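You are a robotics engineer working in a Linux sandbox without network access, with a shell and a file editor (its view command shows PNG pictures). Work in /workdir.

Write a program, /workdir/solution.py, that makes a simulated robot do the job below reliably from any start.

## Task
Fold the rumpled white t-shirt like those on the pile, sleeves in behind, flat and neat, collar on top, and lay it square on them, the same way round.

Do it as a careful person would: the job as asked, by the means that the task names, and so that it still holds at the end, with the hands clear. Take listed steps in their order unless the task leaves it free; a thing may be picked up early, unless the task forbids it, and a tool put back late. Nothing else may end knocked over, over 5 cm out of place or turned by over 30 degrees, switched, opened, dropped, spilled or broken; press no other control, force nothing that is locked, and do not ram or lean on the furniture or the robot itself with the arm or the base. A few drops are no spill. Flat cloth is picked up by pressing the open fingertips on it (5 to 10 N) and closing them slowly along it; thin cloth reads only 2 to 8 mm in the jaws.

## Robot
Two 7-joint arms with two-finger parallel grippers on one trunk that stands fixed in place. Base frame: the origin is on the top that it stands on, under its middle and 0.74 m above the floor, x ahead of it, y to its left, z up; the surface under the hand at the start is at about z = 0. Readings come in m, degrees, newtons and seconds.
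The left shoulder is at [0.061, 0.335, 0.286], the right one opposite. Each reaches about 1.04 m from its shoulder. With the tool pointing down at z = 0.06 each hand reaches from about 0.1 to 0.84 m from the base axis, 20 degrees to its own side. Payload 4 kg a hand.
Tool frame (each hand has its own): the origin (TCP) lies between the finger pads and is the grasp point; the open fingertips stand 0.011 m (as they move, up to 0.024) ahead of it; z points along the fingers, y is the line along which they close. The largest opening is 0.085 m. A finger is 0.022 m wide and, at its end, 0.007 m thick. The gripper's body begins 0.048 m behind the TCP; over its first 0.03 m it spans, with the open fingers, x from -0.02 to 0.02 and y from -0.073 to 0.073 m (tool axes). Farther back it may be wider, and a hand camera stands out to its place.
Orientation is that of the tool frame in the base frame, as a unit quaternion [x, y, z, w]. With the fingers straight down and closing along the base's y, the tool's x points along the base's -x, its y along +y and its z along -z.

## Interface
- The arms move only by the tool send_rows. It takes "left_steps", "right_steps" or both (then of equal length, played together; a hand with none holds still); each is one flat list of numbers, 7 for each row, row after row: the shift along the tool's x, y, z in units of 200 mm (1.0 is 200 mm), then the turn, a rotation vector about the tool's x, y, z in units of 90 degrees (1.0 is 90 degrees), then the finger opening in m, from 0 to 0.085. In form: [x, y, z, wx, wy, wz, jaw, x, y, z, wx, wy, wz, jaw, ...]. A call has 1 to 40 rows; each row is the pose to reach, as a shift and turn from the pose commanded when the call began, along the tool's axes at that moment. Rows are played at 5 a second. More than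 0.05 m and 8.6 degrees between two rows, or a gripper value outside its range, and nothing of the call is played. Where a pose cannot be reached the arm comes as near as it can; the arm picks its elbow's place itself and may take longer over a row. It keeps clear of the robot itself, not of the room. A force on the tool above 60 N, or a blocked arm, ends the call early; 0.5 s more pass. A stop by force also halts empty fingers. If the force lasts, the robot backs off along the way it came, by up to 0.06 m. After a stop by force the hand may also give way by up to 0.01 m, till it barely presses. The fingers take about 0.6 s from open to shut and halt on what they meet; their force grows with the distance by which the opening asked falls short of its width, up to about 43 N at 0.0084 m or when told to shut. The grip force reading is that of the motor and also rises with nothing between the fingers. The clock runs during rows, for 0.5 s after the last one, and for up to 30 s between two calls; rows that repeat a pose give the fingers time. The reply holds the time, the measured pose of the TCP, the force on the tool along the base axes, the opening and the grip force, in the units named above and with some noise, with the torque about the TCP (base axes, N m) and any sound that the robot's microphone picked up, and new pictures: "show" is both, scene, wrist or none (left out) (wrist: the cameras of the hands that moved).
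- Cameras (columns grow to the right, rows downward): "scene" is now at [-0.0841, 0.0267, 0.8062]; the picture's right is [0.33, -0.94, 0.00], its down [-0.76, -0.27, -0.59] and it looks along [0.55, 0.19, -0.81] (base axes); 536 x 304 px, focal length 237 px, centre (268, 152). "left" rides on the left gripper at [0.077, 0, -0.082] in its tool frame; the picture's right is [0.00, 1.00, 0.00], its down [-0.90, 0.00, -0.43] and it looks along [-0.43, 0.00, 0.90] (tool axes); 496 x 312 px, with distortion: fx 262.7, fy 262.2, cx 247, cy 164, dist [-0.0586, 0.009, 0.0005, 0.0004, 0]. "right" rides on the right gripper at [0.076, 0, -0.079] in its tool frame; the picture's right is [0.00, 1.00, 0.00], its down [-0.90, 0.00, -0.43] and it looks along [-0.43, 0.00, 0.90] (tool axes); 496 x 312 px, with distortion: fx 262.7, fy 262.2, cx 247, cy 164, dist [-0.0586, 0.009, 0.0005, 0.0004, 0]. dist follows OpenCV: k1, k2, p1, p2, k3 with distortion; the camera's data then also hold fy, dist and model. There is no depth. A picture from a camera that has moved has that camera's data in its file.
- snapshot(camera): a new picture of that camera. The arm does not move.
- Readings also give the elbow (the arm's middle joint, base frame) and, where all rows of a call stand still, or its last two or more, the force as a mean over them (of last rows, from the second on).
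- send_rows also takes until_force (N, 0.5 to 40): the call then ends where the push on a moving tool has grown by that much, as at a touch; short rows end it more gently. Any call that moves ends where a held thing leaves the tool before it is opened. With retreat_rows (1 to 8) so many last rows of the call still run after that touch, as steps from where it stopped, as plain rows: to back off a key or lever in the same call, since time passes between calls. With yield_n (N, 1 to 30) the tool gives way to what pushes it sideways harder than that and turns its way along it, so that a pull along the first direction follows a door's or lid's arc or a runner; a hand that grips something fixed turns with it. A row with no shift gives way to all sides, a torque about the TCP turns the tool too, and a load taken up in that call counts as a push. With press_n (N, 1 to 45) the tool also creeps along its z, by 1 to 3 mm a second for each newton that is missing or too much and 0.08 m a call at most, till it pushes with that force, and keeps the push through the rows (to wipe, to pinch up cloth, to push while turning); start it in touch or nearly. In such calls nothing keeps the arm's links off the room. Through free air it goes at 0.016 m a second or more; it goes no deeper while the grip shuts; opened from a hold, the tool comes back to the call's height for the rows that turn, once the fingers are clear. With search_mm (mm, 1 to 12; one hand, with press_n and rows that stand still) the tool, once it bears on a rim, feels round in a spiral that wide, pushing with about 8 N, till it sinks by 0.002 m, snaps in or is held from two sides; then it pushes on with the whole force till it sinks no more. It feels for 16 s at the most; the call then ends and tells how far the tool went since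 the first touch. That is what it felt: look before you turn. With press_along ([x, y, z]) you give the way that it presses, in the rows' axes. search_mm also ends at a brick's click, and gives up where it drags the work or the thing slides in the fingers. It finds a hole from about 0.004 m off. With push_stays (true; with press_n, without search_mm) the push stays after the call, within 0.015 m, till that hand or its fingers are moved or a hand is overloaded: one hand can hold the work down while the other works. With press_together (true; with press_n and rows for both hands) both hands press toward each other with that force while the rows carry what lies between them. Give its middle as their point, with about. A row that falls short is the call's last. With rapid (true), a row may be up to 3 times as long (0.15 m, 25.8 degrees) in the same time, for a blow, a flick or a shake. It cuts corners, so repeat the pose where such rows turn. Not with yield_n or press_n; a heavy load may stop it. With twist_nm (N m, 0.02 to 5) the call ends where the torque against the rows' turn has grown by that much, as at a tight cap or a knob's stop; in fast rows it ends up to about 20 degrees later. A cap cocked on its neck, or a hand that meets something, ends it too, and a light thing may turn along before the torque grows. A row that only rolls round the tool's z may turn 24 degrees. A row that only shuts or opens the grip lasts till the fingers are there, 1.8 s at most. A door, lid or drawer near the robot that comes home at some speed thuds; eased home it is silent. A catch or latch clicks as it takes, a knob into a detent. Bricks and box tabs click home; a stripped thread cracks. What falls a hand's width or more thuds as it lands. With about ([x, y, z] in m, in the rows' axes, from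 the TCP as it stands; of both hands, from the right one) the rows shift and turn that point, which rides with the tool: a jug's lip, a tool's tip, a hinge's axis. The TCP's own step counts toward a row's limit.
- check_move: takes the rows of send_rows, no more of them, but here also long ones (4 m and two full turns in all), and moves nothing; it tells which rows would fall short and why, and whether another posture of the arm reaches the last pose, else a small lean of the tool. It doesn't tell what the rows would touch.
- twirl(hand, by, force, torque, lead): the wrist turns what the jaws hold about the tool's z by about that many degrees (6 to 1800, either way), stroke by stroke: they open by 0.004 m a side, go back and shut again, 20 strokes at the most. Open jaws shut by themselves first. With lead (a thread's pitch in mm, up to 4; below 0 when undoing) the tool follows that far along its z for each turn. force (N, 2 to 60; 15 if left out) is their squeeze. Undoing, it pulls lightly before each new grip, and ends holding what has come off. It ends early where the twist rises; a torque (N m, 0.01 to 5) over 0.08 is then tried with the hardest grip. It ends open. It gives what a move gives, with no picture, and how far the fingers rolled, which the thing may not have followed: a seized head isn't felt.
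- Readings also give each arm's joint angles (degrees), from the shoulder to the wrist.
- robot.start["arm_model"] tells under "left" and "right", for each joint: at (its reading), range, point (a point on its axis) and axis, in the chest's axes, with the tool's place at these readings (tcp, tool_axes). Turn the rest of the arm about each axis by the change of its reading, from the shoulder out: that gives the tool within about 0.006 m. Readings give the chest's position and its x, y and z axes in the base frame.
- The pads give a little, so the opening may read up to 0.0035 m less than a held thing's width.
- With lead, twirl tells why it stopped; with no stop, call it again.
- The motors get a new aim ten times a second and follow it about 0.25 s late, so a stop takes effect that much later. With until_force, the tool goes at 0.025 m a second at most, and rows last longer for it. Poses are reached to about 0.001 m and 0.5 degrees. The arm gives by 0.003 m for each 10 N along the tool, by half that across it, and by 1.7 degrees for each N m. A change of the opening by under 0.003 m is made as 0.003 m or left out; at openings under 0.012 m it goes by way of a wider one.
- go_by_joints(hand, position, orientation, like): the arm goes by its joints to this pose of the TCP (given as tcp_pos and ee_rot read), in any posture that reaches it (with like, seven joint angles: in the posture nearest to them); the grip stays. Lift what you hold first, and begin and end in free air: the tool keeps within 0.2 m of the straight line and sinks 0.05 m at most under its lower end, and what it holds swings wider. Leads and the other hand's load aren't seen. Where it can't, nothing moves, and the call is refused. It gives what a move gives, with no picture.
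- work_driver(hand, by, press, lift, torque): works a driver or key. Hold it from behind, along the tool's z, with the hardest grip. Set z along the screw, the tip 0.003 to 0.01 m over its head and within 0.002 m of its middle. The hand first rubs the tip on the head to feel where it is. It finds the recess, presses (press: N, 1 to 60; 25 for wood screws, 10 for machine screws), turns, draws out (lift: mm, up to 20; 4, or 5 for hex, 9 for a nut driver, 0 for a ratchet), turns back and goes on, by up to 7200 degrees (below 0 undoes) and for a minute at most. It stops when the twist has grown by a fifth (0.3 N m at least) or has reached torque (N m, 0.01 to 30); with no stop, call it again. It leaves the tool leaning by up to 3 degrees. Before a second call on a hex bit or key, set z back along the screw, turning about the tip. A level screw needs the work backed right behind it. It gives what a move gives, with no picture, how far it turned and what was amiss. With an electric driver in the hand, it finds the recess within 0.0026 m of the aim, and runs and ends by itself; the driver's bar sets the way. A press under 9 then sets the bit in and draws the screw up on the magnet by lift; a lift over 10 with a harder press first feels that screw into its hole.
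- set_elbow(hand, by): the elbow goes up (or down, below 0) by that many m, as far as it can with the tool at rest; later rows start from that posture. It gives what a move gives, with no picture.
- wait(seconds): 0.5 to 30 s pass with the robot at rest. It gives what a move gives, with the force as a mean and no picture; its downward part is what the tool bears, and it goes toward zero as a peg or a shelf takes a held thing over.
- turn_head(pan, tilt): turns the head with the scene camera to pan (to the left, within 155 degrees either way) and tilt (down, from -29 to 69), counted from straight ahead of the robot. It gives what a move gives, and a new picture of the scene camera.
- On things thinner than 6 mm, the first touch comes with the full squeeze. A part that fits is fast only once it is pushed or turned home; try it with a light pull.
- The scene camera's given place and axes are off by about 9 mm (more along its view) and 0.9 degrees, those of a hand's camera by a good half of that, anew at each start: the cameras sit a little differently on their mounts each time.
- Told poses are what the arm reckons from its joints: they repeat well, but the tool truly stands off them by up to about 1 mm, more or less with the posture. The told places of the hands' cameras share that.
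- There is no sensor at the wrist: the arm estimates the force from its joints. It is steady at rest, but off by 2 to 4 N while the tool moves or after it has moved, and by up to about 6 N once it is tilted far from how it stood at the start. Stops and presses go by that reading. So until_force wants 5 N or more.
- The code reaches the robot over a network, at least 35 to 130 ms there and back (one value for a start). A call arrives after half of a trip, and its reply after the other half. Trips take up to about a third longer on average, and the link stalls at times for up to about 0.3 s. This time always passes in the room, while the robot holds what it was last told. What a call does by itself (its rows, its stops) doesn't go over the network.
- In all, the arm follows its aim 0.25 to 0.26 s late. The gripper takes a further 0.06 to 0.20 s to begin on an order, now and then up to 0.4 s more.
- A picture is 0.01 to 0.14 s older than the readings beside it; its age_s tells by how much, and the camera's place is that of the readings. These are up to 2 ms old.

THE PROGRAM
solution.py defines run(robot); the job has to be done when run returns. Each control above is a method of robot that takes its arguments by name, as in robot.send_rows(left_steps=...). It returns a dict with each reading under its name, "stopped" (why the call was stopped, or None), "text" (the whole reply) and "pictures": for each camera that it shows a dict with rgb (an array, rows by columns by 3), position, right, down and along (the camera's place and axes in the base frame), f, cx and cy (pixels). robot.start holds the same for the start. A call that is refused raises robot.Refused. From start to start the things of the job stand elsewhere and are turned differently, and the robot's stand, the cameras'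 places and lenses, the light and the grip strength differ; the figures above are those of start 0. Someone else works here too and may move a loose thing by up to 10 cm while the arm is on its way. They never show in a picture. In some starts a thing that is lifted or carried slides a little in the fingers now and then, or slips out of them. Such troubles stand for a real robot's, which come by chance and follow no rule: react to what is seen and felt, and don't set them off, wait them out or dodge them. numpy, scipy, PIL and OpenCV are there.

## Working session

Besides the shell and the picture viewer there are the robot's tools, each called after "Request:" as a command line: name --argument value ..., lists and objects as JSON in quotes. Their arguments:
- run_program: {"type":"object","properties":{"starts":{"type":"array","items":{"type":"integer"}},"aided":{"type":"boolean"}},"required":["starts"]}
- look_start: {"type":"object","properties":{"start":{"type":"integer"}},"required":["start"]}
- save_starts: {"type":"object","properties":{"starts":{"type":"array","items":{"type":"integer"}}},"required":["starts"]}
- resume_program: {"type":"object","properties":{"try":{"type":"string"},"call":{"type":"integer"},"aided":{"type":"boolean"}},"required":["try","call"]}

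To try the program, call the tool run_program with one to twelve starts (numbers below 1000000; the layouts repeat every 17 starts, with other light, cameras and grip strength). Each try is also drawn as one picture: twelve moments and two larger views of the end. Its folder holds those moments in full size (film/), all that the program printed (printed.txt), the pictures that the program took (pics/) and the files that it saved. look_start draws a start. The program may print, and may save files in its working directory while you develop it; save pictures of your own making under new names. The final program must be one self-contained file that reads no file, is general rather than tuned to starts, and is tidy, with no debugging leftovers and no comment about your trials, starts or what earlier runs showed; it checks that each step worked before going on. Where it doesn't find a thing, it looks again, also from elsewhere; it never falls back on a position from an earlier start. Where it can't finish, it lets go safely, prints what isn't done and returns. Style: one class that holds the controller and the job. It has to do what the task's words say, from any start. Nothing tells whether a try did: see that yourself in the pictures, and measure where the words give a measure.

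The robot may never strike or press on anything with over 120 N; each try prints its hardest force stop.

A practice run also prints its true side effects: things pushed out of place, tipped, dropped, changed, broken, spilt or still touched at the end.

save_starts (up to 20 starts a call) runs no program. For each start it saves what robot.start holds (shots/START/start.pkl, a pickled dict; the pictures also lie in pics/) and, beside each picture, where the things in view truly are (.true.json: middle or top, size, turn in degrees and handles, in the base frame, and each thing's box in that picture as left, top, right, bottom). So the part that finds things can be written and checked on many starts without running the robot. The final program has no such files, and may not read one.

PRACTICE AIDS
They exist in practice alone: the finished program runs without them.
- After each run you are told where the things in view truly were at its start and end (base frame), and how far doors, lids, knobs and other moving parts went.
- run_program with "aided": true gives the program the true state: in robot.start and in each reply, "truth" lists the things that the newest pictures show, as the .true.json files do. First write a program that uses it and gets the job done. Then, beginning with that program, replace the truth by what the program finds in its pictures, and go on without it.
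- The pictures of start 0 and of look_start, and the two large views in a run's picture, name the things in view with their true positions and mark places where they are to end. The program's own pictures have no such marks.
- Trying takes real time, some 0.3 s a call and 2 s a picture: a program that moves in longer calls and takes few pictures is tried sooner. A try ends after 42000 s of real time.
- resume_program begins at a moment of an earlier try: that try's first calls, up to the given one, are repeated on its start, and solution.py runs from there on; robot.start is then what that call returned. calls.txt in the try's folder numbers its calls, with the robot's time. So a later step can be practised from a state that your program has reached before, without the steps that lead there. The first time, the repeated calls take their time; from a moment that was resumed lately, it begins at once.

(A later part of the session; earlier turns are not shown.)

```bash
cd /workdir && ls && wc -l job.py dev.py solution.py && cat solution.py && grep -n "def " job.py
```

```text
__pycache__
dev.py
job.py
lib.py
old_job1.py
old_job2.py
old_job3.py
old_job4.py
old_job5.py
old_job6.py
old_job6b.py
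old_job7.py
old_job8.py
pics
runs
shots
solution.py
start0
tools
view
  1722 job.py
   200 dev.py
     5 solution.py
  1927 total
import sys,os
sys.path.insert(0,'/workdir')
def run(robot):
    import dev
    dev.main(robot,real_budget=9600,offing=True)
63:def unit(v):
67:def dot(a, b):
71:def vector(at, z):
75:def place(v):
79:def pose(at, z, yaw, lean=0j, jaw=0.0):
83:def changed(p, shift=0j, z=None, jaw=None):
87:def tool_axes(p):
96:def rotation(p):
101:def between(keys, parts):
107:def combinations(*choices):
112:def over(value, limit, scale):
117:def box_distance(at, box):
123:def rim_of(box):
128:def grid(centre, half, cell=CELL):
133:def sample(image, cells, at, order=1):
141:def grown(mask, cells):
146:def groove_depth(shade):
151:def border(mask):
170:    def __init__(self, robot):
190:    def joints(self, hand):
193:    def pose_of(self, hand, yaw_near=0.0):
200:    def chain(self, hand, q):
213:    def posture(self, hand, p):
223:        def on_forearm(v):
236:    def follow(self, hand, q, poses):
250:    def strain(self, hand, q, p=None):
269:    def bar(self, hand, q):
273:    def wall_gap(self, body):
283:    def distances(a, b):
287:    def clash(self, one, other):
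297:    def rows_through(self, ways, step, turn=7.5):
309:    def steps_for(self, rows):
322:    def in_reach(self, ways):
330:    def rows_at_once(self, hand, poses):
339:    def move(self, ways, show=None, step=0.044):
365:    def rests(self, hand, step):
371:    def route(self, goals):
406:    def travel(self, goals):
422:    def parking(self, hand, other_postures, target):
435:    def room(self, at, with_pile=True):
444:    def easiest_poses(self, at, z, across, hands, leans, tip=0.0):
473:    def awkwardness(p):
477:    def rehearse(self, poses, hands, parts):
498:    def plan(self, at, z, across, sweep=SWEEP, leans=LOW_LEANS, hover=HOVER, tip=FINGER):
526:    def choose(self, plan, extra=0.0):
536:    def crowding(self, origin, way, points, margin=0.03):
541:    def placements(self, points, handled, count, margin=0.03):
566:    def hiders(self, camera):
584:    def picture(self, camera):
590:    def flattened(picture, cells, z):
605:    def top_view(self, camera, cells, z=0.004, with_pile=True, bare=True):
635:    def merged(views):
643:    def blobs(view, least=0.004):
652:    def pan_round(self, pans):
660:    def warmth(rgb, bare):
666:    def find_table(self):
672:        def steps(way):
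689:    def check_walls(self):
699:    def refine_edges(self, picture, cells, seen):
718:    def likely_places(self):
727:    def eye_pose(camera, height, heading, tilt=0.0):
733:    def viewpoint(self, hand, eye, target):
739:    def shoot_from(self, hand, goals):
743:    def watch(self, target, height, hands=HANDS):
759:    def calibrate(self, hand, target):
781:    def calibrate_cameras(self):
788:    def box_round(view, mask, way=None):
802:    def find_pile(self):
814:    def measure_pile(self, centre):
827:    def feel_pile(self):
841:    def box_in_view(self, hand, centre, z, way=None):
850:    def pile_in_view(self, hand, centre, top):
860:    def pile_has_moved(self):
877:    def height_from(self, one, other, cells, mask):
886:    def outlined(self, view, mask):
894:    def look(self, height=0.56, z=0.004):
920:    def pattern_distance(self, at):
924:    def mirrored(at, normal, offset):
927:    def creased_distance(self, at, normal, offset):
932:    def list_creases(self):
942:    def fitted(view, distance, guess):
944:        def misses(p, at):
954:    def recognise(self, view):
974:    def flat_fit(self, view):
985:    def edge_near(view, at, inward, limit=0.05):
992:    def pairs_to_hold(self, view, fit):
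1015:    def grips_on_outline(self, view):
1039:    def holds(self, hand):
1042:    def still_there(self, hand):
1055:    def pinching(p, inward, width, gap):
1061:    def approach(self, choice, opening):
1078:    def pinch(self, choice, gap, opening):
1082:        def go(*stages):
1097:    def handle(self, choice, gap=0.0005, opening=OPENING, gently=False, least=0.0):
1113:    def recovering(self):
1121:    def let_go(self):
1142:    def laying(held, inward, lifted, end, way, turn, drop, drag, stretch=0.0):
1154:    def draw_out(self, view, grips, level=0.0):
1176:    def far_ends(view, near):
1183:    def spreading_places(self):
1196:    def open_up(self, view, ends, inward):
1208:    def folding_cost(self, origin, way):
1210:        def cost_of(ways, keys, *manner):
1228:    def dragging_cost(self, origin, way, drag):
1237:    def shirt_points(self):
1241:    def places_to_lay(self, name):
1258:    def plan_laying(self, view, pairs, wanted):
1275:    def flaws(self, view, shirt):
1282:        def bare(part):
1297:    def spread_out(self):
1336:    def side_fold(edges, side, line):
1345:    def half_fold(edges, hem, drag):
1353:    def plan_fold(self, shirt, at, z, inward, sweep, leans=LOW_LEANS):
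1359:    def sticking_out(self, view, shirt, side, line):
1373:    def refit(self, view, shirt, folded):
1375:        def distance(at, reach):
1389:    def fold_sides(self, shirt):
1418:    def plan_half_fold(self, shirt, edges, hem):
1428:    def fold_in_half(self, shirt):
1454:    def map_pushes(self):
1476:    def push_cost(shift, strain):
1482:    def blocking(self, cloth, spots):
1487:    def places_for_pile(self, cloth=NOTHING):
1494:    def plan_pushes(self, goals, way, cloth):
1510:    def push_pile(self, choice):
1524:    def slide_pile(self, goal, way, cloth):
1541:    def pile_astray(self):
1546:    def return_pile(self, cloth=NOTHING):
1550:    def packet(self, way):
1557:    def faults(self, box):
1577:    def insist_on(self, faults, leniency):
1583:    def packet_grips(self, packet):
1588:    def plan_carrying(self, packet, centre, way, level):
1599:    def stacking_cost(self, centre, way):
1608:    def carry(self, packet, choice):
1611:    def put_aside(self, packet):
1620:    def stack(self, way):
1646:    def check_stack(self):
1661:    def take_off(self):
1677:    def survey(self):
1692:    def fold_and_stack(self):
1710:    def run(self):
1721:def run(robot):
```

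```bash
cd /workdir && sed -n 1,62p job.py && sed -n 1039,1175p job.py
```

```text
"""Spreads out a rumpled t-shirt, folds it and lays it on the pile of folded ones.

Places on the table are complex numbers x + iy in the base frame, directions are
complex numbers of length 1. A hand's pose is [x, y, z, yaw, lean x, lean y, jaw]:
the tool points down with its x at azimuth yaw, then its fingers tip along lean.
On the shirt, the real part runs from the hem to the collar, the imaginary part across.
"""
from contextlib import contextmanager
from itertools import product
from types import SimpleNamespace

import cv2
import numpy as np
from scipy import ndimage, optimize
from scipy.sparse.csgraph import dijkstra
from scipy.spatial.transform import Rotation

HANDS = ("left", "right")
OTHER = {"left": "right", "right": "left"}
BASE = {"left": 0.06 + 0.33j, "right": 0.06 - 0.33j}
SHOULDER_Z, UPPER_ARM, FOREARM, HAND = 0.286, 0.421, 0.314, 0.31
# Balls that stand for an arm: place between shoulder (0), elbow, wrist and TCP (3), shift along the tool's x, radius.
BALLS = np.array([[0.25, 0, 0.06], [0.5, 0, 0.052], [0.75, 0, 0.05], [1, 0, 0.06], [1.25, 0, 0.055], [1.5, 0, 0.048],
                  [1.75, 0, 0.045], [2, 0, 0.055], [2.25, 0, 0.045], [2.47, 0.02, 0.052], [2.68, 0.075, 0.033],
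                  [2.8, 0, 0.048], [3, 0, 0.022]], "f4")
RADII = BALLS[:, 2]
MAST = -0.15
STAND = np.array([[0.015, 0, 0.09, 0.045], [-0.05, 0, 0.14, 0.07], [-0.12, 0, 0.14, 0.06], [-0.1, 0, 0.8, 0.1]]
                 + [[MAST, 0, z, 0.05] for z in np.arange(0.24, 0.75, 0.08)]
                 + [[b.real, b.imag, z, r] for b in BASE.values()
                    for z, r in ((0.04, 0.05), (0.12, 0.05), (0.2, 0.06), (0.286, 0.09))], "f4")
EASY_RANGE = np.radians([[-150, -15, -130, 38, -150, -103, -150], [150, 100, 130, 133, 150, 103, 150]])
RANGE_SCALE = np.radians([8, 12, 12, 4.5, 8, 4.5, 8])
LOW_LEANS = np.radians([0, 10, -10, 21, -21, 32, -32])      # about the closing line, near the table
FINE_LEANS = np.radians([0, 6, -6, 12, -12, 18, -18])       # where many layers have to be pinched evenly
HIGH_LEANS = np.radians([0, 16, 32, 46, 60, -14, -28])      # away from the arm's base, in the air
PUSH_LEANS = np.radians([[0, 6, -6, 12, -12, 20, 28], [24, 26, 28, 30, 33, 36, 40]])    # toward the pile: bare, loaded
FINGER = 0.024          # how far the shut fingertips stand ahead of the TCP
BITE = 0.032            # how far from the cloth's edge the inner finger lands
SIDE_BITE, DEEP_BITE = 0.028, 0.044
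OPENING = 0.03          # of the fingers, as they come down on one or two layers of cloth
SWEEP = 0.03            # how far the opened fingers brush on over an edge that they have laid down
HOVER = 0.125
DRAGS = np.array([0, 0.05, 0.1, 0.15])      # how far the strip may be drawn along before it is folded in half
PUSH = 0.2              # the longest push on the pile between two looks at it
EASY_SPOT = 0.42 + 0j   # where both hands reach well
ROUNDS = 5              # how often the job is begun at the most
FEASIBLE = 12.0         # highest cost of a movement that is still tried

HALF_PATTERN = np.array([0.157j, 0.255 + 0.157j, 0.24 + 0.185j, 0.305 + 0.245j,
                         0.387 + 0.128j, 0.425 + 0.058j, 0.41 + 0.025j])
PATTERN = np.concatenate([HALF_PATTERN, HALF_PATTERN[::-1].conj()])
HALF_WIDTH, LENGTH, MIDDLE = 0.157, 0.425, 0.22
# Corners to hold the shirt by: where one lies, the way into the cloth there and how far the shirt then hangs down.
HOLDS = {"shoulders": (0.389 + 0.125j, -1, 0.389 - BITE), "hem": (0.135j, 1, LENGTH - BITE)}
ARC = np.radians([0, 45, 90, 135, 180])
NOTHING = np.zeros(0, complex)
RIM = np.array([1 + 1j, 1j, -1 + 1j, -1, -1 - 1j, -1j, 1 - 1j, 1]) / 2
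CELL = 0.0025
WHITE = -0.42 - 0.07j   # the tint of white cloth against that of the table


    def holds(self, hand):
        return self.jaw[hand] == 0 and self.now[hand + "_grip_width"] > 0.0008

    def still_there(self, hand):
        """Whether the newest picture of a hand shows the cloth below it where it was seen before."""
        below, eye = place(self.pose_of(hand)), self.picture(hand)["position"]
        cells = grid(below, 0.2)
        sights = cells + (cells - place(eye)) * np.linspace(0, self.view.z, 5)[:, None, None] / (eye[2] - self.view.z)
        cloth, seen = (sample(mask, self.view.cells, sights, 0) > 0 for mask in (self.view.mask, self.view.seen))
        bare, cloth, seen = ~grown(cloth.any(0), 5), cloth[0], seen.all(0)
        view = self.top_view(hand, cells, self.view.z, self.view.with_pile, bare)
        known = view.seen & seen & (np.abs(cells - below) < 0.09)
        wrong = known & np.where(view.cloth, bare, grown(cloth, -5))
        return (view.seen & bare).sum() < 30 or wrong.sum() <= 0.08 * known.sum()

    @staticmethod
    def pinching(p, inward, width, gap):
        """The pose at which the fingertips, that far apart, stand gap over the table with the inner one at p."""
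        x, z = tool_axes(p)
        ahead, rise = np.interp(width, [0, 0.03, 0.05], [FINGER, 0.0232, 0.0205]), abs(np.cross(z, x)[2])
        return changed(p, -inward * width / 2, 0.009 * abs(x[2]) + (width / 2 + 0.005) * rise - ahead * z[2] + gap, width)

    def approach(self, choice, opening):
        """Brings the open fingers over their places, parks an idle arm and makes sure that the work can be done."""
        if choice.cost > FEASIBLE:
            raise Mishap("the arms cannot do that there")
        goals, hovers = {}, {}
        for hand, poses, q in zip(choice.hands, choice.poses, choice.postures):
            goals[hand], hovers[hand] = q, [changed(poses[0], jaw=opening)]
            if len(choice.hands) == 1:
                passed = self.follow(hand, q, between(poses, 5))
                goals[OTHER[hand]] = self.parking(OTHER[hand], passed, place(poses[0]))[0]
        self.travel(goals)
        self.move(hovers, "wrist")
        if not all(self.still_there(hand) for hand in choice.hands):
            raise Mishap("the cloth has moved")
        if not self.in_reach(dict(zip(choice.hands, choice.poses[:, 1:]))):
            raise Mishap("the arms would fall short")

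    def pinch(self, choice, gap, opening):
        """Presses the open fingertips on the cloth and closes the outer finger toward the inner one."""
        empty = {hand: (poses[1], inward) for hand, poses, inward in zip(choice.hands, choice.poses, choice.inward)}

        def go(*stages):
            self.move({hand: [self.pinching(*spot, share * opening, gap + above) for share, above in stages]
                       for hand, spot in empty.items()})

        for _ in range(3):
            go((1, 0.02), (1, 0.005), (1, 0), *[(width / opening, 0) for width in np.arange(opening, 0.014, -0.0078)],
               *[(0, 0)] * 4)
            empty = {hand: (changed(p, 0.005 * inward), inward) for hand, (p, inward) in empty.items()
                     if not self.holds(hand)}
            if not empty:
                return
            go((0, 0.02), (1, 0.02))
            gap -= 0.001
        raise Mishap("the cloth was not caught")

    def handle(self, choice, gap=0.0005, opening=OPENING, gently=False, least=0.0):
        """Pinches the cloth, takes it along the chosen ways and lets it go, brushing over its edge unless gently."""
        self.approach(choice, opening)
        self.pinch(choice, gap, opening)
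        self.trail, ways = dict(zip(choice.hands, choice.poses[:, 1:-2])), {}
        if min(self.now[hand + "_grip_width"] for hand in choice.hands) < least:
            self.misses += 1
            raise Mishap("too few layers were caught")
        for hand, poses in zip(choice.hands, choice.poses):
            end, swept, lifted = (changed(p, jaw=opening if gently else OPENING) for p in poses[-3:])
            release = [changed(end, jaw=0.017), swept] if gently else [end, changed((end + swept) / 2, z=end[2] + 0.002)]
            ways[hand] = [*poses[2:-2], poses[-3], *release, swept, lifted]
        self.move(ways)
        self.trail, self.doubt = {}, 0.0

    @contextmanager
    def recovering(self):
        """After a mishap in the steps within, frees the hands for another try."""
        try:
            yield
        except Mishap as mishap:
            print("trying again:", mishap)
            self.let_go()

    def let_go(self):
        """Takes held cloth back the way it came, opens the hands and raises them."""
        trail, self.trail = self.trail, {}
        self.doubt = min(self.doubt + 0.7, 2.8)
        try:
            if any(self.holds(hand) for hand in trail):
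                fine = {hand: between(poses, 8) for hand, poses in trail.items()}
                reached = sum(np.linalg.norm(poses[:, :3] - self.pose_of(hand)[:3], axis=1)
                              for hand, poses in fine.items()).argmin()
                self.move({hand: [changed(p, z=max(p[2], 0.05)) for p in poses[[reached, *range(reached // 8 * 8, -1, -8)]]]
                           for hand, poses in fine.items()})
        except Mishap as mishap:
            print("letting go here:", mishap)
        for hand in HANDS:
            p = changed(self.pose_of(hand), jaw=max(self.jaw[hand], 0.05))
            try:
                self.move({hand: [p, changed(p, z=max(p[2], HOVER))]})
            except Mishap as mishap:
                print(f"the {hand} hand stays low:", mishap)

    @staticmethod
    def laying(held, inward, lifted, end, way, turn, drop, drag, stretch=0.0):
        """Ways on which two hands lift cloth that then hangs by drop, turn it and draw it down flat along way."""
        centre, low, high = held.mean(-1), FINGER + drop + 0.025, FINGER + drop + 0.05
        start, off = end - way * (drop + drag), (held - centre[..., None])[..., None]
        centres = np.stack(np.broadcast_arrays(centre, lifted, (lifted + start) / 2, start, end - 0.05 * way, end), 1)
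        turns = np.exp(1j * np.angle(turn)[:, None] * np.array([0, 0.3, 0.65, 1, 1, 1]))[:, None]
        apart = off + unit(off) * stretch * np.array([0, 0.3, 0.5, 0.5, 0.5, 0.5])
        return (centres[:, None] + apart * turns,
                np.array([FINGER, high, high, low, 0.06, FINGER + 0.008]), np.asarray(inward)[..., None] * turns)

    # ------------------------------------------------------------ spreading out

    def draw_out(self, view, grips, level=0.0):
        """Hangs the shirt up by one of the grips, which lie on that level, and draws it down in a line; returns its end."""
        edge, inward, merit = grips
        strip = (np.linspace(-0.05, 0.48, 12)[:, None] + 1j * np.array([-0.08, 0, 0.08])).ravel()
        tip, way, cost = self.placements(strip, np.array([0, 0.46]), 4)
        cost += self.plan(tip[:, None, None] + way[:, None, None] * np.array([[0.03], [0.44]]), FINGER,
                          way[:, None, None] * np.array([[1], [-1]])).cost
        lines = tip[:, None] + way[:, None] * np.array([-0.06, 0.2, 0.42, 0.46])
        heights = np.array([FINGER + level, 0.3, 0.56, 0.33, 0.08, FINGER + 0.008])
        dragging = self.plan(lines[:, None], heights[2:], way[:, None, None]).cost + np.abs(tip - view.centre)
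        line, grip = combinations(np.argsort(cost + dragging)[:30], np.arange(len(edge)))
        held = edge[grip] + BITE * inward[grip]
        at = np.c_[held, (view.centre + 0.6 * held + 0.4 * lines[line, 0]) / 2, lines[line]]
        across = inward[grip, None] * np.exp(1j * np.angle(-way[line] / inward[grip])[:, None] * [0, 0.25, 0.55, 0.85, 1, 1])
        choice = self.choose(self.plan(at[:, None], heights, across[:, None], hover=HOVER + level),
                             cost[line] - 6 * merit[grip] + over(0.03, self.room(edge[grip], not level), 0.01))
        best = line[choice.index]
        self.handle(choice, level + 0.0005)
        self.last_seen = tip[best] + 0.23 * way[best]
        return lines[best, -1] + 0.04 * way[best]

    @staticmethod
```

```bash
cd /workdir && sed -n 1176,1722p job.py
```

```text
    def far_ends(view, near):
        """The two ends of a drawn-out shirt, the one near a place first, and the ways into the cloth there."""
        far = view.ring[np.abs(view.ring - near).argmax()]
        tips = np.array([view.ring[np.argmax(np.abs(view.ring - far) - 0.3 * np.abs(view.ring - near))], far])
        inward = np.array([unit(view.cells[view.mask & (np.abs(view.cells - tip) < 0.05)].mean() - tip) for tip in tips])
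        return tips + 0.004 * inward, inward

    def spreading_places(self):
        """Places where a shirt held by two far ends can be laid so that its other corners come within reach."""
        points = (np.linspace(-0.32, 0.02, 7)[:, None] + 1j * np.linspace(-0.2, 0.2, 9)).ravel()
        origin, way, cost = self.placements(points, np.array([0.21j, -0.21j, -0.28 + 0.14j, -0.28 - 0.14j]), 5, 0.02)
        for pair, inward in (([-0.27 + 0.135j, -0.27 - 0.135j], 1), ([-0.11 + 0.17j, -0.26 - 0.03j], 0.8 - 0.6j),
                             ([-0.11 - 0.17j, -0.26 + 0.03j], 0.8 + 0.6j)):
            at = origin[:, None, None] + way[:, None, None] * np.array(pair)[:, None]
            cost = cost + 0.5 * np.minimum(self.plan(at, FINGER, inward * way[:, None, None]).cost, 3 * FEASIBLE)
        at = origin[:, None, None] + way[:, None, None] * (np.array([[0.2j], [-0.2j]]) + [-0.36, 0])
        descent = self.plan(at, FINGER + np.array([0.315, 0.008]), 1j * way[:, None, None]).cost
        best = np.argsort(cost + descent + over(descent, 0.7 * FEASIBLE, 1))[:70]
        return origin[best], way[best], cost[best]

    def open_up(self, view, ends, inward):
        """Lifts the shirt by its two far ends and lays it out between the hands."""
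        held = ends + BITE * inward
        line, places = unit(held[0] - held[1]), self.spreading_places()
        index, lifted = combinations(np.arange(len(places[0])), [held.mean(), (held.mean() + EASY_SPOT) / 2])
        origin, way, cost = (part[index] for part in places)
        turn = 1j * way / line * np.sign(dot(1j * way, line) + 1e-6)
        choice = self.choose(self.plan(*self.laying(held, inward, lifted, origin, way, turn, 0.29, 0.07)),
                             cost + np.abs(origin - 0.3 * way - held.mean()) + 5 * np.abs(lifted - held.mean()))
        self.handle(choice)
        self.last_seen = origin[choice.index] - 0.14 * way[choice.index]

    def folding_cost(self, origin, way):
        """How hard the hardest fold is for a shirt face down at each of the places, and how hard all that is left."""
        def cost_of(ways, keys, *manner):
            at, z, across = ways
            turn = way[:, None, None]
            return self.plan(origin[:, None, None] + turn * at[:, keys], z[:, keys], turn * across, *manner).cost

        line, options = self.pile.width / 2, []
        sides = [cost_of(self.side_fold(np.array([0.035 + HALF_WIDTH * 1j * side, 0.305 + 0.24j * side]), side, line),
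                         [0, 2, -1], 0.02) for side in (1, -1)]
        for drag in DRAGS[:3]:
            ways = self.half_fold(LENGTH - 0.015 + np.array([1j, -1j]) * (line - 0.019), 0, drag)
            costs = np.array([*sides, cost_of(ways, [0, 1, 4, -1], 0.045, FINE_LEANS - 0.06j)])
            some, stacking = costs.max(0) <= 1.5 * FEASIBLE, np.full(len(origin), 2 * FEASIBLE)
            if some.any():
                stacking[some] = self.dragging_cost(origin[some], way[some], drag)
            hardest = np.maximum(costs.max(0), 0.75 * stacking)
            options.append((hardest, costs.sum(0) + stacking + over(hardest, 0.6 * FEASIBLE, 1.6)))
        return np.min(options, axis=0)

    def dragging_cost(self, origin, way, drag):
        """The cost of drawing strips at these places along and of getting them, folded in half, onto the pile."""
        origin, way = np.broadcast_arrays(origin + drag * way, way)
        ahead = box_distance(origin + way * (LENGTH + np.array([[-0.09j], [0], [0.09j]])), self.pile).min(0)
        centre = origin + way * LENGTH / 4
        cost = self.stacking_cost(centre, -way) - self.places_for_pile()[1][0] + 20 * drag
        cost += (drag > 0) * (over(0.02, ahead, 0.008) + self.crowding(centre, way, rim_of(self.pile), 0.01))
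        return np.minimum(cost, 2 * FEASIBLE)

    def shirt_points(self):
        points = grid(MIDDLE, 0.3, 0.05).ravel()
        return np.concatenate([points[self.pattern_distance(points) < 0], PATTERN, np.linspace(-0.14j, 0.14j, 6) - 0.015])

    def places_to_lay(self, name):
        """Good places to fold the shirt at, with lengths of drag, if it is laid there by the named corners."""
        if self.folding_places is None:
            handled = np.array([0.03 + 0.12j, 0.03 - 0.12j, 0.3 + 0.2j, 0.3 - 0.2j, 0.38])
            origin, way, cost = self.placements(self.shirt_points(), handled, 8, 0.025)
            self.folding_places = origin, way, cost + self.folding_cost(origin, way)[1]
        index, drag = combinations(np.argsort(self.folding_places[2])[:130], [0.065, 0.13])
        origin, way, cost = (part[index] for part in self.folding_places)
        spot, sense, drop = HOLDS[name]
        held = np.array([spot, np.conj(spot)]) + sense * BITE
        at = held[:, None] + sense * (drop + drag)[:, None, None] * np.array([1, 0])
        cost = cost + self.crowding(origin + way * at[:, :, 0].mean(1), way, np.array([-0.16j, 0, 0.16j]), 0.0) - 20 * drag
        descent = self.plan(origin[:, None, None] + way[:, None, None] * at, FINGER + np.array([drop + 0.025, 0.008]),
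                            way[:, None, None]).cost
        best = np.argsort(cost + descent)[:60]
        return origin[best], way[best], drag[best], cost[best]

    def plan_laying(self, view, pairs, wanted):
        """The best way to lift the shirt by a pair of corners and lay it face down where it can be folded."""
        options = []
        for pair in pairs:
            (spot, sense, drop), places = HOLDS[pair.name], self.places_to_lay(pair.name)
            above = (pair.held.mean() + 2 * view.centre) / 3
            index, lifted = combinations(np.arange(len(places[0])), [above, pair.held.mean(), (above + EASY_SPOT) / 2, EASY_SPOT])
            origin, way, drag, cost = (part[index] for part in places)
            line = unit(pair.held[0] - pair.held[1])
            front = 1j * line * np.sign(dot(pair.front, 1j * line))
            plan = self.plan(*self.laying(pair.held, pair.inward, lifted, origin + way * (spot.real + sense * BITE),
                                          -sense * way, -sense * way / front, drop, drag, 0.008))
            plan.middle, plan.drag = origin + MIDDLE * way, drag
            cost = cost + 8 * (pair.name != wanted) + 5 * np.abs(lifted - above) + np.abs(plan.middle - view.centre)
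            options.append(SimpleNamespace(name=pair.name, **vars(self.choose(plan, cost))))
        return min(options, key=lambda option: option.total, default=None)

    def flaws(self, view, shirt):
        """How far a shirt is from lying flat on its face where it can be folded: 1 is just good, infinite will not do."""
        local = (view.cells - shirt.origin) / shirt.way
        body = (np.abs(local.imag) < HALF_WIDTH) & (np.abs(local.real - MIDDLE) < 0.25)
        body[body] = self.pattern_distance(local[body]) < -0.006
        judged = body & (view.seen | (self.room(view.cells) < -0.005))

        def bare(part):
            return 1 - view.mask[judged & part].mean() if (judged & part).any() else 0.0

        inner = grown(view.mask, -5)
        if (bare(body) > 0.06 or shirt.match < 0.8 or bare(local.real > 0.36) > 0.3
                or (view.ink & inner).sum() * CELL ** 2 > 1.2e-4):
            return {"shape": np.inf}
        grooves = groove_depth(cv2.GaussianBlur(np.log(view.rgb[..., 2] + 4), (0, 0), 1.3)) > 0.06
        middle = inner & (np.abs(local.imag) < 0.115) & (np.abs(local.real - 0.2) < 0.168)
        return {"pleats": grooves[middle].sum() * CELL ** 2 / 0.0016,
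                "corners": max(bare((side * local.imag > 0.11) & (local.real < 0.06)) for side in (1, -1)) / 0.35,
                "ends": max(sum(bare((np.abs(local.imag - side * 0.06) < 0.04) & end) for end in (
                    local.real < 0.04, local.real > 0.375)) for side in (1, -1)) / 0.3,
                "place": (self.folding_cost(np.array([shirt.origin]), np.array([shirt.way]))[0][0] / FEASIBLE) ** 2}

    def spread_out(self):
        """Works on the shirt till it lies flat on its face; returns its place."""
        drawn_end, draws, lays, held_by = None, 0, 0, None
        for _ in range(36):
            with self.recovering():
                view = self.look()
                if drawn_end is None and self.pile_astray() > 0.04:
                    self.return_pile(view.cells[view.mask][::40])
                    view = self.look()
                if drawn_end is not None and self.doubt < 2:
                    ends, inward = self.far_ends(view, drawn_end)
                    if abs(ends[0] - ends[1]) > 0.42 - 0.03 * draws:
                        self.open_up(view, ends, inward)
                        drawn_end = None
                    else:
                        drawn_end, draws = self.draw_out(view, (ends[1:], inward[1:], np.zeros(1))), draws + 1
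                    continue
                shirt = self.flat_fit(view)
                worst = max(self.flaws(view, shirt).values())
                good = worst < 1 + 0.35 * max(lays - 2, 0) + 0.2 * self.doubt
                if good and (held_by == "hem" or lays > 2 or self.doubt > 1):
                    return shirt
                fit = self.recognise(view)
                pairs = self.pairs_to_hold(view, fit) if fit.match > 0.8 and view.mask.sum() * CELL ** 2 > 0.06 else []
                choice = self.plan_laying(view, [pair for pair in pairs if pair.name == "hem" or not good],
                                          "shoulders" if held_by == "hem" else "hem")
                if good and (not choice or choice.cost > 0.7 * FEASIBLE):
                    return shirt
                if choice and choice.cost <= FEASIBLE and self.doubt < 2 and (lays % 5 < 4 or worst < 3):
                    self.handle(choice)
                    self.last_seen, held_by, lays = choice.middle, choice.name, lays + 1
                else:
                    drawn_end = self.draw_out(view, self.grips_on_outline(view))
                    draws, lays, held_by = 0, lays + (lays % 5 == 4), None
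        raise Stuck("the shirt could not be spread out flat")

    # ----------------------------------------------------------------- folding

    @staticmethod
    def side_fold(edges, side, line):
        """Ways on the shirt that turn points of one side over the line at that distance from its middle."""
        sleeve = edges.real[:, None] > 0.2
        line = line + 0.001 + 0.003 * sleeve        # the yoke folds in a wide bend, so the sleeve is taken less far
        radius = np.maximum(side * edges.imag[:, None] - SIDE_BITE - line, 0.01)
        z = FINGER + (0.75 * radius + 0.008) * np.sin(ARC) + 0.013 * ARC / np.pi
        return edges.real[:, None] + 0.013 * sleeve * ARC / np.pi + 1j * side * (line + radius * np.cos(ARC)), z, -1j * side

    @staticmethod
    def half_fold(edges, hem, drag):
        """Ways on the shirt that draw it along by the shoulders and then take them over to the middle of the hem."""
        held, off = edges[:, None] - DEEP_BITE, edges.imag - edges.imag.mean()
        radius = (hem - 0.004 + DEEP_BITE + 1j * (off + 0.004 * np.sign(off))[:, None] - held) / 2
        arc = np.r_[0, ARC]
        z = FINGER + 0.75 * np.abs(radius) * np.sin(arc) + 0.008 + 0.01 * arc / np.pi
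        return np.c_[held, held + drag + radius * (1 - np.cos(arc))], np.c_[[FINGER, FINGER], z], -1

    def plan_fold(self, shirt, at, z, inward, sweep, leans=LOW_LEANS):
        """The best way to follow ways on the shirt, pinching square to the edge or askew."""
        twists = np.array(list(product((0, 0.35, -0.35), repeat=len(at))))[..., None]
        plan = self.plan(shirt.origin + shirt.way * at, z, shirt.way * inward * np.exp(1j * twists), sweep, leans)
        return self.choose(plan, 4 * np.abs(twists).sum((1, 2)))

    def sticking_out(self, view, shirt, side, line):
        """The points of the hem and of the sleeve, toward its shoulder, that lie well beyond a fold line."""
        local = (view.cells - shirt.origin) / shirt.way
        hidden = ~view.seen & grown(view.mask, 14) & (np.abs(local.imag) < min(shirt.reach[side], HALF_WIDTH))
        local, edges = local[view.mask | hidden & (self.pattern_distance(local) < 0)], []
        hem, local = local.real[np.abs(local.imag) < line].min(), local[side * local.imag > line + 0.018]
        for part in (local[np.abs(local.real - hem - 0.03) < 0.012], local[local.real > 0.2]):
            if len(part) > 15:
                score = side * part.imag + 0.25 * part.real
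                outer = np.sort(part.real[score > np.percentile(score, 99) - 0.02])
                along = outer[len(outer) // 2]
                edges.append(along + 1j * side * np.percentile(side * part.imag[np.abs(part.real - along) < 0.012], 98))
        return np.array(edges)

    def refit(self, view, shirt, folded):
        """The place of a shirt and how far its sides reach, after the named side, if any, has been folded in."""
        def distance(at, reach):
            one, other = (reach if side == folded else shirt.reach[side] for side in (1, -1))
            return np.max([self.pattern_distance(at), at.imag - one, -at.imag - other], axis=0)

        fits = []
        for reach in (self.pile.width / 2, HALF_WIDTH + 0.05):
            origin = view.centre - shirt.way * self.pattern_cells[distance(self.pattern_cells, reach) < 0].mean()
            fits.append(self.fitted(view, distance, [origin.real, origin.imag, np.angle(shirt.way), reach]))
        fit = min(fits, key=lambda one: one.miss - 0.03 * one.match)
        if fit.match < 0.78:
            raise Misshapen("the shirt lost its shape")
        fit.reach = {side: fit.rest[0] if side == folded else shirt.reach[side] for side in (1, -1)}
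        return fit

    def fold_sides(self, shirt):
        """Folds one side and then the other onto the back, till nothing sticks out."""
        half, folds, view, side = self.pile.width / 2 - 0.0045, 0, self.view, 0
        shirt.reach = {1: 1.0, -1: 1.0}
        sides = sorted((1, -1), key=lambda s: box_distance(shirt.origin + shirt.way * (MIDDLE + 0.2j * s), self.pile))
        for _ in range(10):
            with self.recovering():
                if view is None:
                    view = self.look()
                    shirt = self.refit(view, shirt, side)
                seen, view = view, None
                for side in sides:
                    other = shirt.reach[-side]
                    line = np.clip(2 * half - other, half - 0.008, half + 0.008) if other < half + 0.025 else half
                    edges = self.sticking_out(seen, shirt, side, line if folds < 2 else max(line, half) + 0.006)
< truncated lines 229-288 >
...), HANDS):
                inward = pile.way * 1j ** quarter
                behind = spots - inward * ((pile.width if quarter % 2 else pile.length) / 2 + 0.03)
                ways = np.broadcast_arrays(behind[:, None, None], [0.17, 0.019], -1j * inward)
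                cost = self.rehearse(self.easiest_poses(*ways, (hand,), PUSH_LEANS[loaded])[1], (hand,), 2)[0]
                cost = np.maximum(np.maximum(cost, cost[:, None]), cost[halfway])
                graphs[loaded] = np.minimum(graphs[loaded], self.push_cost(shifts / inward, cost))
            at = spots[:, None, None] + pile.way * (np.array([[0.068j], [-0.068j]]) + [-0.145, 0.065])
            laying = self.plan(at, pile.top + np.array([0.25, 0.04]), -pile.way, 0.018, hover=0.18).cost
            self.pushes = spots, laying, graphs
        return self.pushes

    @staticmethod
    def push_cost(shift, strain):
        """The cost of a push by so much along and across the normal of the pushed side."""
        slant = np.abs(np.angle(shift))
        return (2 + 5 * np.abs(shift) + 6 * slant ** 2 + over(slant, 0.47, 0.06) + over(np.abs(shift), PUSH, 0.005)
                + strain + over(strain, 0.7 * FEASIBLE, 1))

    def blocking(self, cloth, spots):
        """The cost of cloth with these points being in the pile's way, for each of the pile's places."""
        gaps = box_distance(cloth[..., None] - (spots - self.pile.centre), self.pile).min(-2, initial=1)
        return over(0.045, gaps, 0.006) * (np.abs(spots - self.pile.centre) > 0.03)

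    def places_for_pile(self, cloth=NOTHING):
        """Where to have the pile when the shirt is laid on it, with the cost of that and of sliding it there and home."""
        spots, laying, (bare, loaded) = self.map_pushes()
        there = dijkstra(bare + self.blocking(cloth, spots), indices=np.abs(spots - self.pile.centre).argmin())
        cost = laying + 0.25 * (there + dijkstra(loaded.T, indices=0))
        return spots[cost.argsort()], np.sort(cost)

    def plan_pushes(self, goals, way, cloth):
        """Plans to push the pile toward each goal with the sides of the open fingers, turning it toward a way."""
        pile = self.pile
        shifts = goals - pile.centre
        quarter = np.round(np.angle(shifts / pile.way) / (np.pi / 2))
        inward, depth = pile.way * 1j ** quarter, np.where(quarter % 2, pile.width, pile.length) / 2
        turn = np.clip(np.angle(way / pile.way), -0.08 - 1.5 * np.abs(shifts), 0.08 + 1.5 * np.abs(shifts))
        slant = np.clip(np.angle(shifts / inward) - turn / 2, -0.5, 0.5)
        ahead, aside = inward * np.exp(1j * (slant + turn / 2)), np.clip(-depth * np.tan(slant), -0.028, 0.028)
        touch = inward * (1j * aside - depth - 0.013)
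        at = pile.centre + np.c_[touch - 0.028 * inward, touch, touch * np.exp(1j * turn) + ahead * dot(shifts, ahead)]
        bulge = -2.6 * aside        # the pile's sides are rounded, so off their middle they slant
        across = -1j * inward[:, None] * np.exp(1j * np.c_[bulge, bulge, bulge + turn])
        plan = self.plan(at[:, None], 0.019, across[:, None], -0.02, PUSH_LEANS[int(self.loaded)], 0.17, 0.0)
        return plan, self.push_cost(shifts / inward, plan.cost) + over(0.06, np.abs(at[:, :1] - cloth).min(1, initial=1), 0.005)

    def push_pile(self, choice):
        pile = self.pile
        self.approach(choice, 0.085)
        hand, (_, behind, touch, end, back, lifted) = choice.hands[0], (changed(p, jaw=0.085) for p in choice.poses[0])
        self.move({hand: [behind]})
        self.home = self.home or SimpleNamespace(**vars(pile))
        try:
            self.move({hand: [touch, end, end]}, step=0.02)
        finally:
            pile.centre += place(self.pose_of(hand) - touch)
            self.folding_places = None
        self.move({hand: [back, lifted]})
        self.doubt = 0.0

    def slide_pile(self, goal, way, cloth):
        """Slides the pile round the cloth as near to a place as it can be pushed, looking at it after each push."""
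        for tries in range(14):
            with self.recovering():
                self.pile_has_moved()
                pile, (spots, _, graphs) = self.pile, self.map_pushes()
                if max(abs(goal - pile.centre), 0.07 * abs(np.angle(pile.way / way))) < min(0.022 + 0.002 * tries, 0.034):
                    return
                graph, blocked, off = graphs[int(self.loaded)], self.blocking(cloth, spots), np.abs(spots - pile.centre)
                near = (off > 0.018) & (off < PUSH + 0.03)
                plan, graph[off.argmin(), near] = self.plan_pushes(spots[near], way, cloth)
                onward = blocked + dijkstra((graph + blocked).T, indices=np.abs(spots - goal).argmin())
                choice = self.choose(plan, (graph[off.argmin()] + onward)[near] - plan.cost)
                if choice.total > 150:
                    return
                self.push_pile(choice)

    def pile_astray(self):
        """How far the pile is from where it stood before it was first pushed; its turn counts too."""
        home = self.home or self.pile
        return max(abs(self.pile.centre - home.centre), 0.09 * abs(np.angle(self.pile.way / home.way)))

    def return_pile(self, cloth=NOTHING):
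        if self.pile_astray() > 0.025:
            self.slide_pile(self.home.centre, self.home.way, cloth)

    def packet(self, way):
        """Looks at the folded shirt; its way points to its open end, where the collar is."""
        view = self.look(0.42, 0.018)
        box = self.box_round(view, view.mask, way)
        self.insist_on(self.faults(box), 0.3)
        return box

    def faults(self, box):
        """How far the folded shirt in the newest view is from being neat: 1 is just good, infinite will not do."""
        view, pile = self.view, self.pile
        local, ink = (view.cells - box.centre) / box.way, view.ink & grown(view.mask, -2)
        if ink.sum() * CELL ** 2 < 0.002:
            return {"front": np.inf}
        plain, shade = grown(view.mask, -3) & ~grown(ink, 2), np.log(view.rgb.max(-1) + 4)
        fine, coarse = (cv2.GaussianBlur(shade * plain, (0, 0), blur) / (cv2.GaussianBlur(plain.astype("f4"), (0, 0), blur) + 1e-4)
                        for blur in (1.3, 4))
        grooves = (groove_depth(np.where(plain, fine, coarse)) > 0.1) & plain & grown(view.mask, -5)
        off_collar = np.hypot((local.real - box.length / 2) / 0.085, local.imag / 0.08) > 1
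        ring, bulges = (view.ring - box.centre) / box.way, []
        for outward, half in ((1j, box.length / 2), (-1j, box.length / 2), (-1, box.width / 2)):
            side = ring / outward
            side = side.real[(side.real > 0) & (np.abs(side.imag) < half - 0.035)]
            bulges.append(np.ptp(np.percentile(side, [40, 98])) if len(side) else 1)
        return {"pleats": (grooves & off_collar).sum() * CELL ** 2 / 0.0002, "bulges": max(bulges) / 0.014,
                "middle": abs(np.percentile(local.imag[ink], [1, 99]).mean()) / 0.02, "corners": (1 - box.fill) / 0.14,
                "size": max(abs(box.length - pile.length - 0.002), abs(box.width - pile.width - 0.002)) / 0.022}

    def insist_on(self, faults, leniency):
        """Rejects the folded shirt for its worst fault, less readily with each round."""
        worst = max(faults, key=faults.get)
        if faults[worst] > 1 + leniency * self.round / (ROUNDS - self.round):
            raise Misshapen(f"the folded shirt is not neat ({worst})")

    def packet_grips(self, packet):
        """Where to pinch the open end of the folded shirt: deeper if its lower half is short, or has been missed."""
        bite = np.clip(2 * packet.length - 0.376, 0.052, 0.064) + 0.007 * self.misses
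        return packet.length / 2 - bite + np.array([0.068j, -0.068j]), bite

    def plan_carrying(self, packet, centre, way, level):
        """Plans to lift the folded shirt by its open end and draw it down on a level at each place."""
        middle, lying, centre, way = np.broadcast_arrays(packet.centre, packet.way, centre, way)
        grips = self.packet_grips(packet)[0]
        held, drop = middle[:, None] + lying[:, None] * grips, packet.length / 2 + grips[0].real
        at, z, across = self.laying(held, -lying[:, None], held.mean(1) - 0.7 * drop * lying,
                                    centre + way * (grips[0].real + 0.01), way, way / lying, drop, 0.035, 0.004)
        z = z + [0, self.pile.top - 0.015, self.pile.top - 0.015, level + 0.005, level + 0.015, level + 0.012]
        first = (FINE_LEANS if self.doubt < 1 else LOW_LEANS) - 0.19j
        return self.plan(at, z, across, 0.018, np.array([first] * 2 + [LOW_LEANS] * 7)[:, None], 0.18)

    def stacking_cost(self, centre, way):
        """How hard it is to get folded shirts at these places onto the pile."""
        goals, costs = (part[:60] for part in self.places_for_pile())
        costs = costs + self.blocking(centre[:, None] + way[:, None] * rim_of(self.pile), goals)
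        best = np.c_[costs.argmin(1), (costs + 12 * np.abs(goals - centre[:, None])).argmin(1)]
        packets = SimpleNamespace(centre=centre.repeat(2), way=way.repeat(2), length=self.pile.length)
        carrying = self.plan_carrying(packets, goals[best.ravel()], self.pile.way, self.pile.top).cost
        return (np.take_along_axis(costs, best, 1) + carrying.reshape(-1, 2)).min(1)

    def carry(self, packet, choice):
        self.handle(choice, 0.0003, self.packet_grips(packet)[1], gently=True, least=0.0052 * (self.misses < 2))

    def put_aside(self, packet):
        """Lays the folded shirt where it is easier to take to the pile from; returns the way to its open end."""
        centre, way, cost = self.placements(rim_of(packet), np.array([0.13, -0.1]), 12, 0.03)
        cost += np.minimum(self.stacking_cost(centre, way), 3 * FEASIBLE) + 2 * np.abs(np.angle(way / self.pile.way))
        choice = self.choose(self.plan_carrying(packet, centre, way, 0.0), cost + 2 * np.abs(centre - packet.centre))
        self.carry(packet, choice)
        self.last_seen = centre[choice.index]
        return way[choice.index]

    def stack(self, way):
        """Takes the folded shirt to the pile, which is first slid within reach of both hands if need be."""
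        self.pile_has_moved()
        slides = asides = 0
        for _ in range(9):
            with self.recovering():
                packet = self.packet(way)
                cloth = self.view.cells[self.view.mask][::20]
                centres, costs = self.places_for_pile(cloth)
                stays = np.abs(centres - self.pile.centre) == np.abs(centres - self.pile.centre).min()
                best = np.argsort(costs - 1e3 * stays)[:40]
                centres, costs = np.where(stays, self.pile.centre, centres)[best], (costs + 3 * slides * ~stays)[best]
                choice = self.choose(self.plan_carrying(packet, centres, self.pile.way, self.pile.top), 0.7 * costs)
                if choice.total > (1.5 + asides) * FEASIBLE or choice.cost > FEASIBLE:
                    if asides == 3:
                        break
                    way, asides = self.put_aside(packet), asides + 1
                elif choice.index:
                    self.slide_pile(centres[choice.index], self.pile.way, cloth)
                    slides += 1
                else:
                    self.carry(packet, choice)
                    self.loaded = True
                    return
        raise Misshapen("the folded shirt could not be taken to the pile")

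    def check_stack(self):
        """Makes sure that the shirt lies neatly on the pile and sticks out nowhere."""
        pile = self.pile
        for _ in range(4):
            with self.recovering():
                box = self.box_in_view(self.watch(pile.centre, 0.42), pile.centre, pile.top + 0.012, pile.way)
                if not box:
                    continue
                self.load_shift, self.load_turn = (box.centre - pile.centre) / pile.way, box.way / pile.way
                local = (self.view.cells[self.view.mask] - pile.centre) / pile.way
                ends = np.array([np.percentile(part, [0.3, 99.7]) for part in (local.real, local.imag)])
                beyond = ends * [-1, 1] + CELL - np.array([[pile.length], [pile.width]]) / 2
                return self.insist_on({**self.faults(box), "overhang": beyond.max() / 0.014}, 0.2)
        raise Misshapen("the shirt is not seen on the pile")

    def take_off(self):
        """Draws the shirt off the pile and onto the table."""
        for tries in range(6):
            with self.recovering():
                if tries == 3:
                    self.return_pile()
                self.pile_has_moved()
                beside = self.view.mask & (box_distance(self.view.cells, self.pile) > 0.04)
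                if beside.sum() * CELL ** 2 < 0.015:
                    inward = self.pile.way * np.array([1, 1j, -1, -1j])
                    self.draw_out(self.view, (self.pile.centre - 0.08 * inward, inward, np.zeros(4)),
                                  self.pile.top + 0.014 - 0.002 * tries)
                self.loaded, self.load_shift, self.load_turn = False, 0, 1
                return
        raise Stuck("the shirt lies on the pile, but not neatly")

    def survey(self):
        """Finds the table, the pile and the shirt, and makes sure of the cameras."""
        self.find_table()
        with self.recovering():
            self.check_walls()
        self.find_pile()
        for _ in range(3):
            with self.recovering():
                self.look()
                self.calibrate_cameras()
                self.pile_has_moved()
                self.feel_pile()
                self.pile = self.pile_in_view(self.watch(self.pile.centre, 0.42), self.pile.centre, self.pile.top) or self.pile
                return

    def fold_and_stack(self):
        """Does the job, and does it anew from the spreading on whenever the shirt turns out untidy."""
        for self.round in range(ROUNDS):
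            self.misses = 0
            try:
                if self.loaded:
                    self.take_off()
                self.stack(self.fold_in_half(self.fold_sides(self.spread_out())))
                self.check_stack()
                if self.pile_astray() > 0.025:
                    self.return_pile()
                    self.check_stack()
                return
            except Misshapen as fault:
                print("not good enough:", fault)
        self.return_pile(NOTHING if self.loaded else self.look().outline)
        raise Stuck("the shirt could not be folded neatly")

    def run(self):
        try:
            self.survey()
            self.fold_and_stack()
            if self.pile_astray() > 0.045:
                raise Stuck("the pile could not be put back in its place")
        except (Stuck, Mishap) as problem:
            self.let_go()
            print("not done:", problem)


def run(robot):
    ShirtFolder(robot).run()
```

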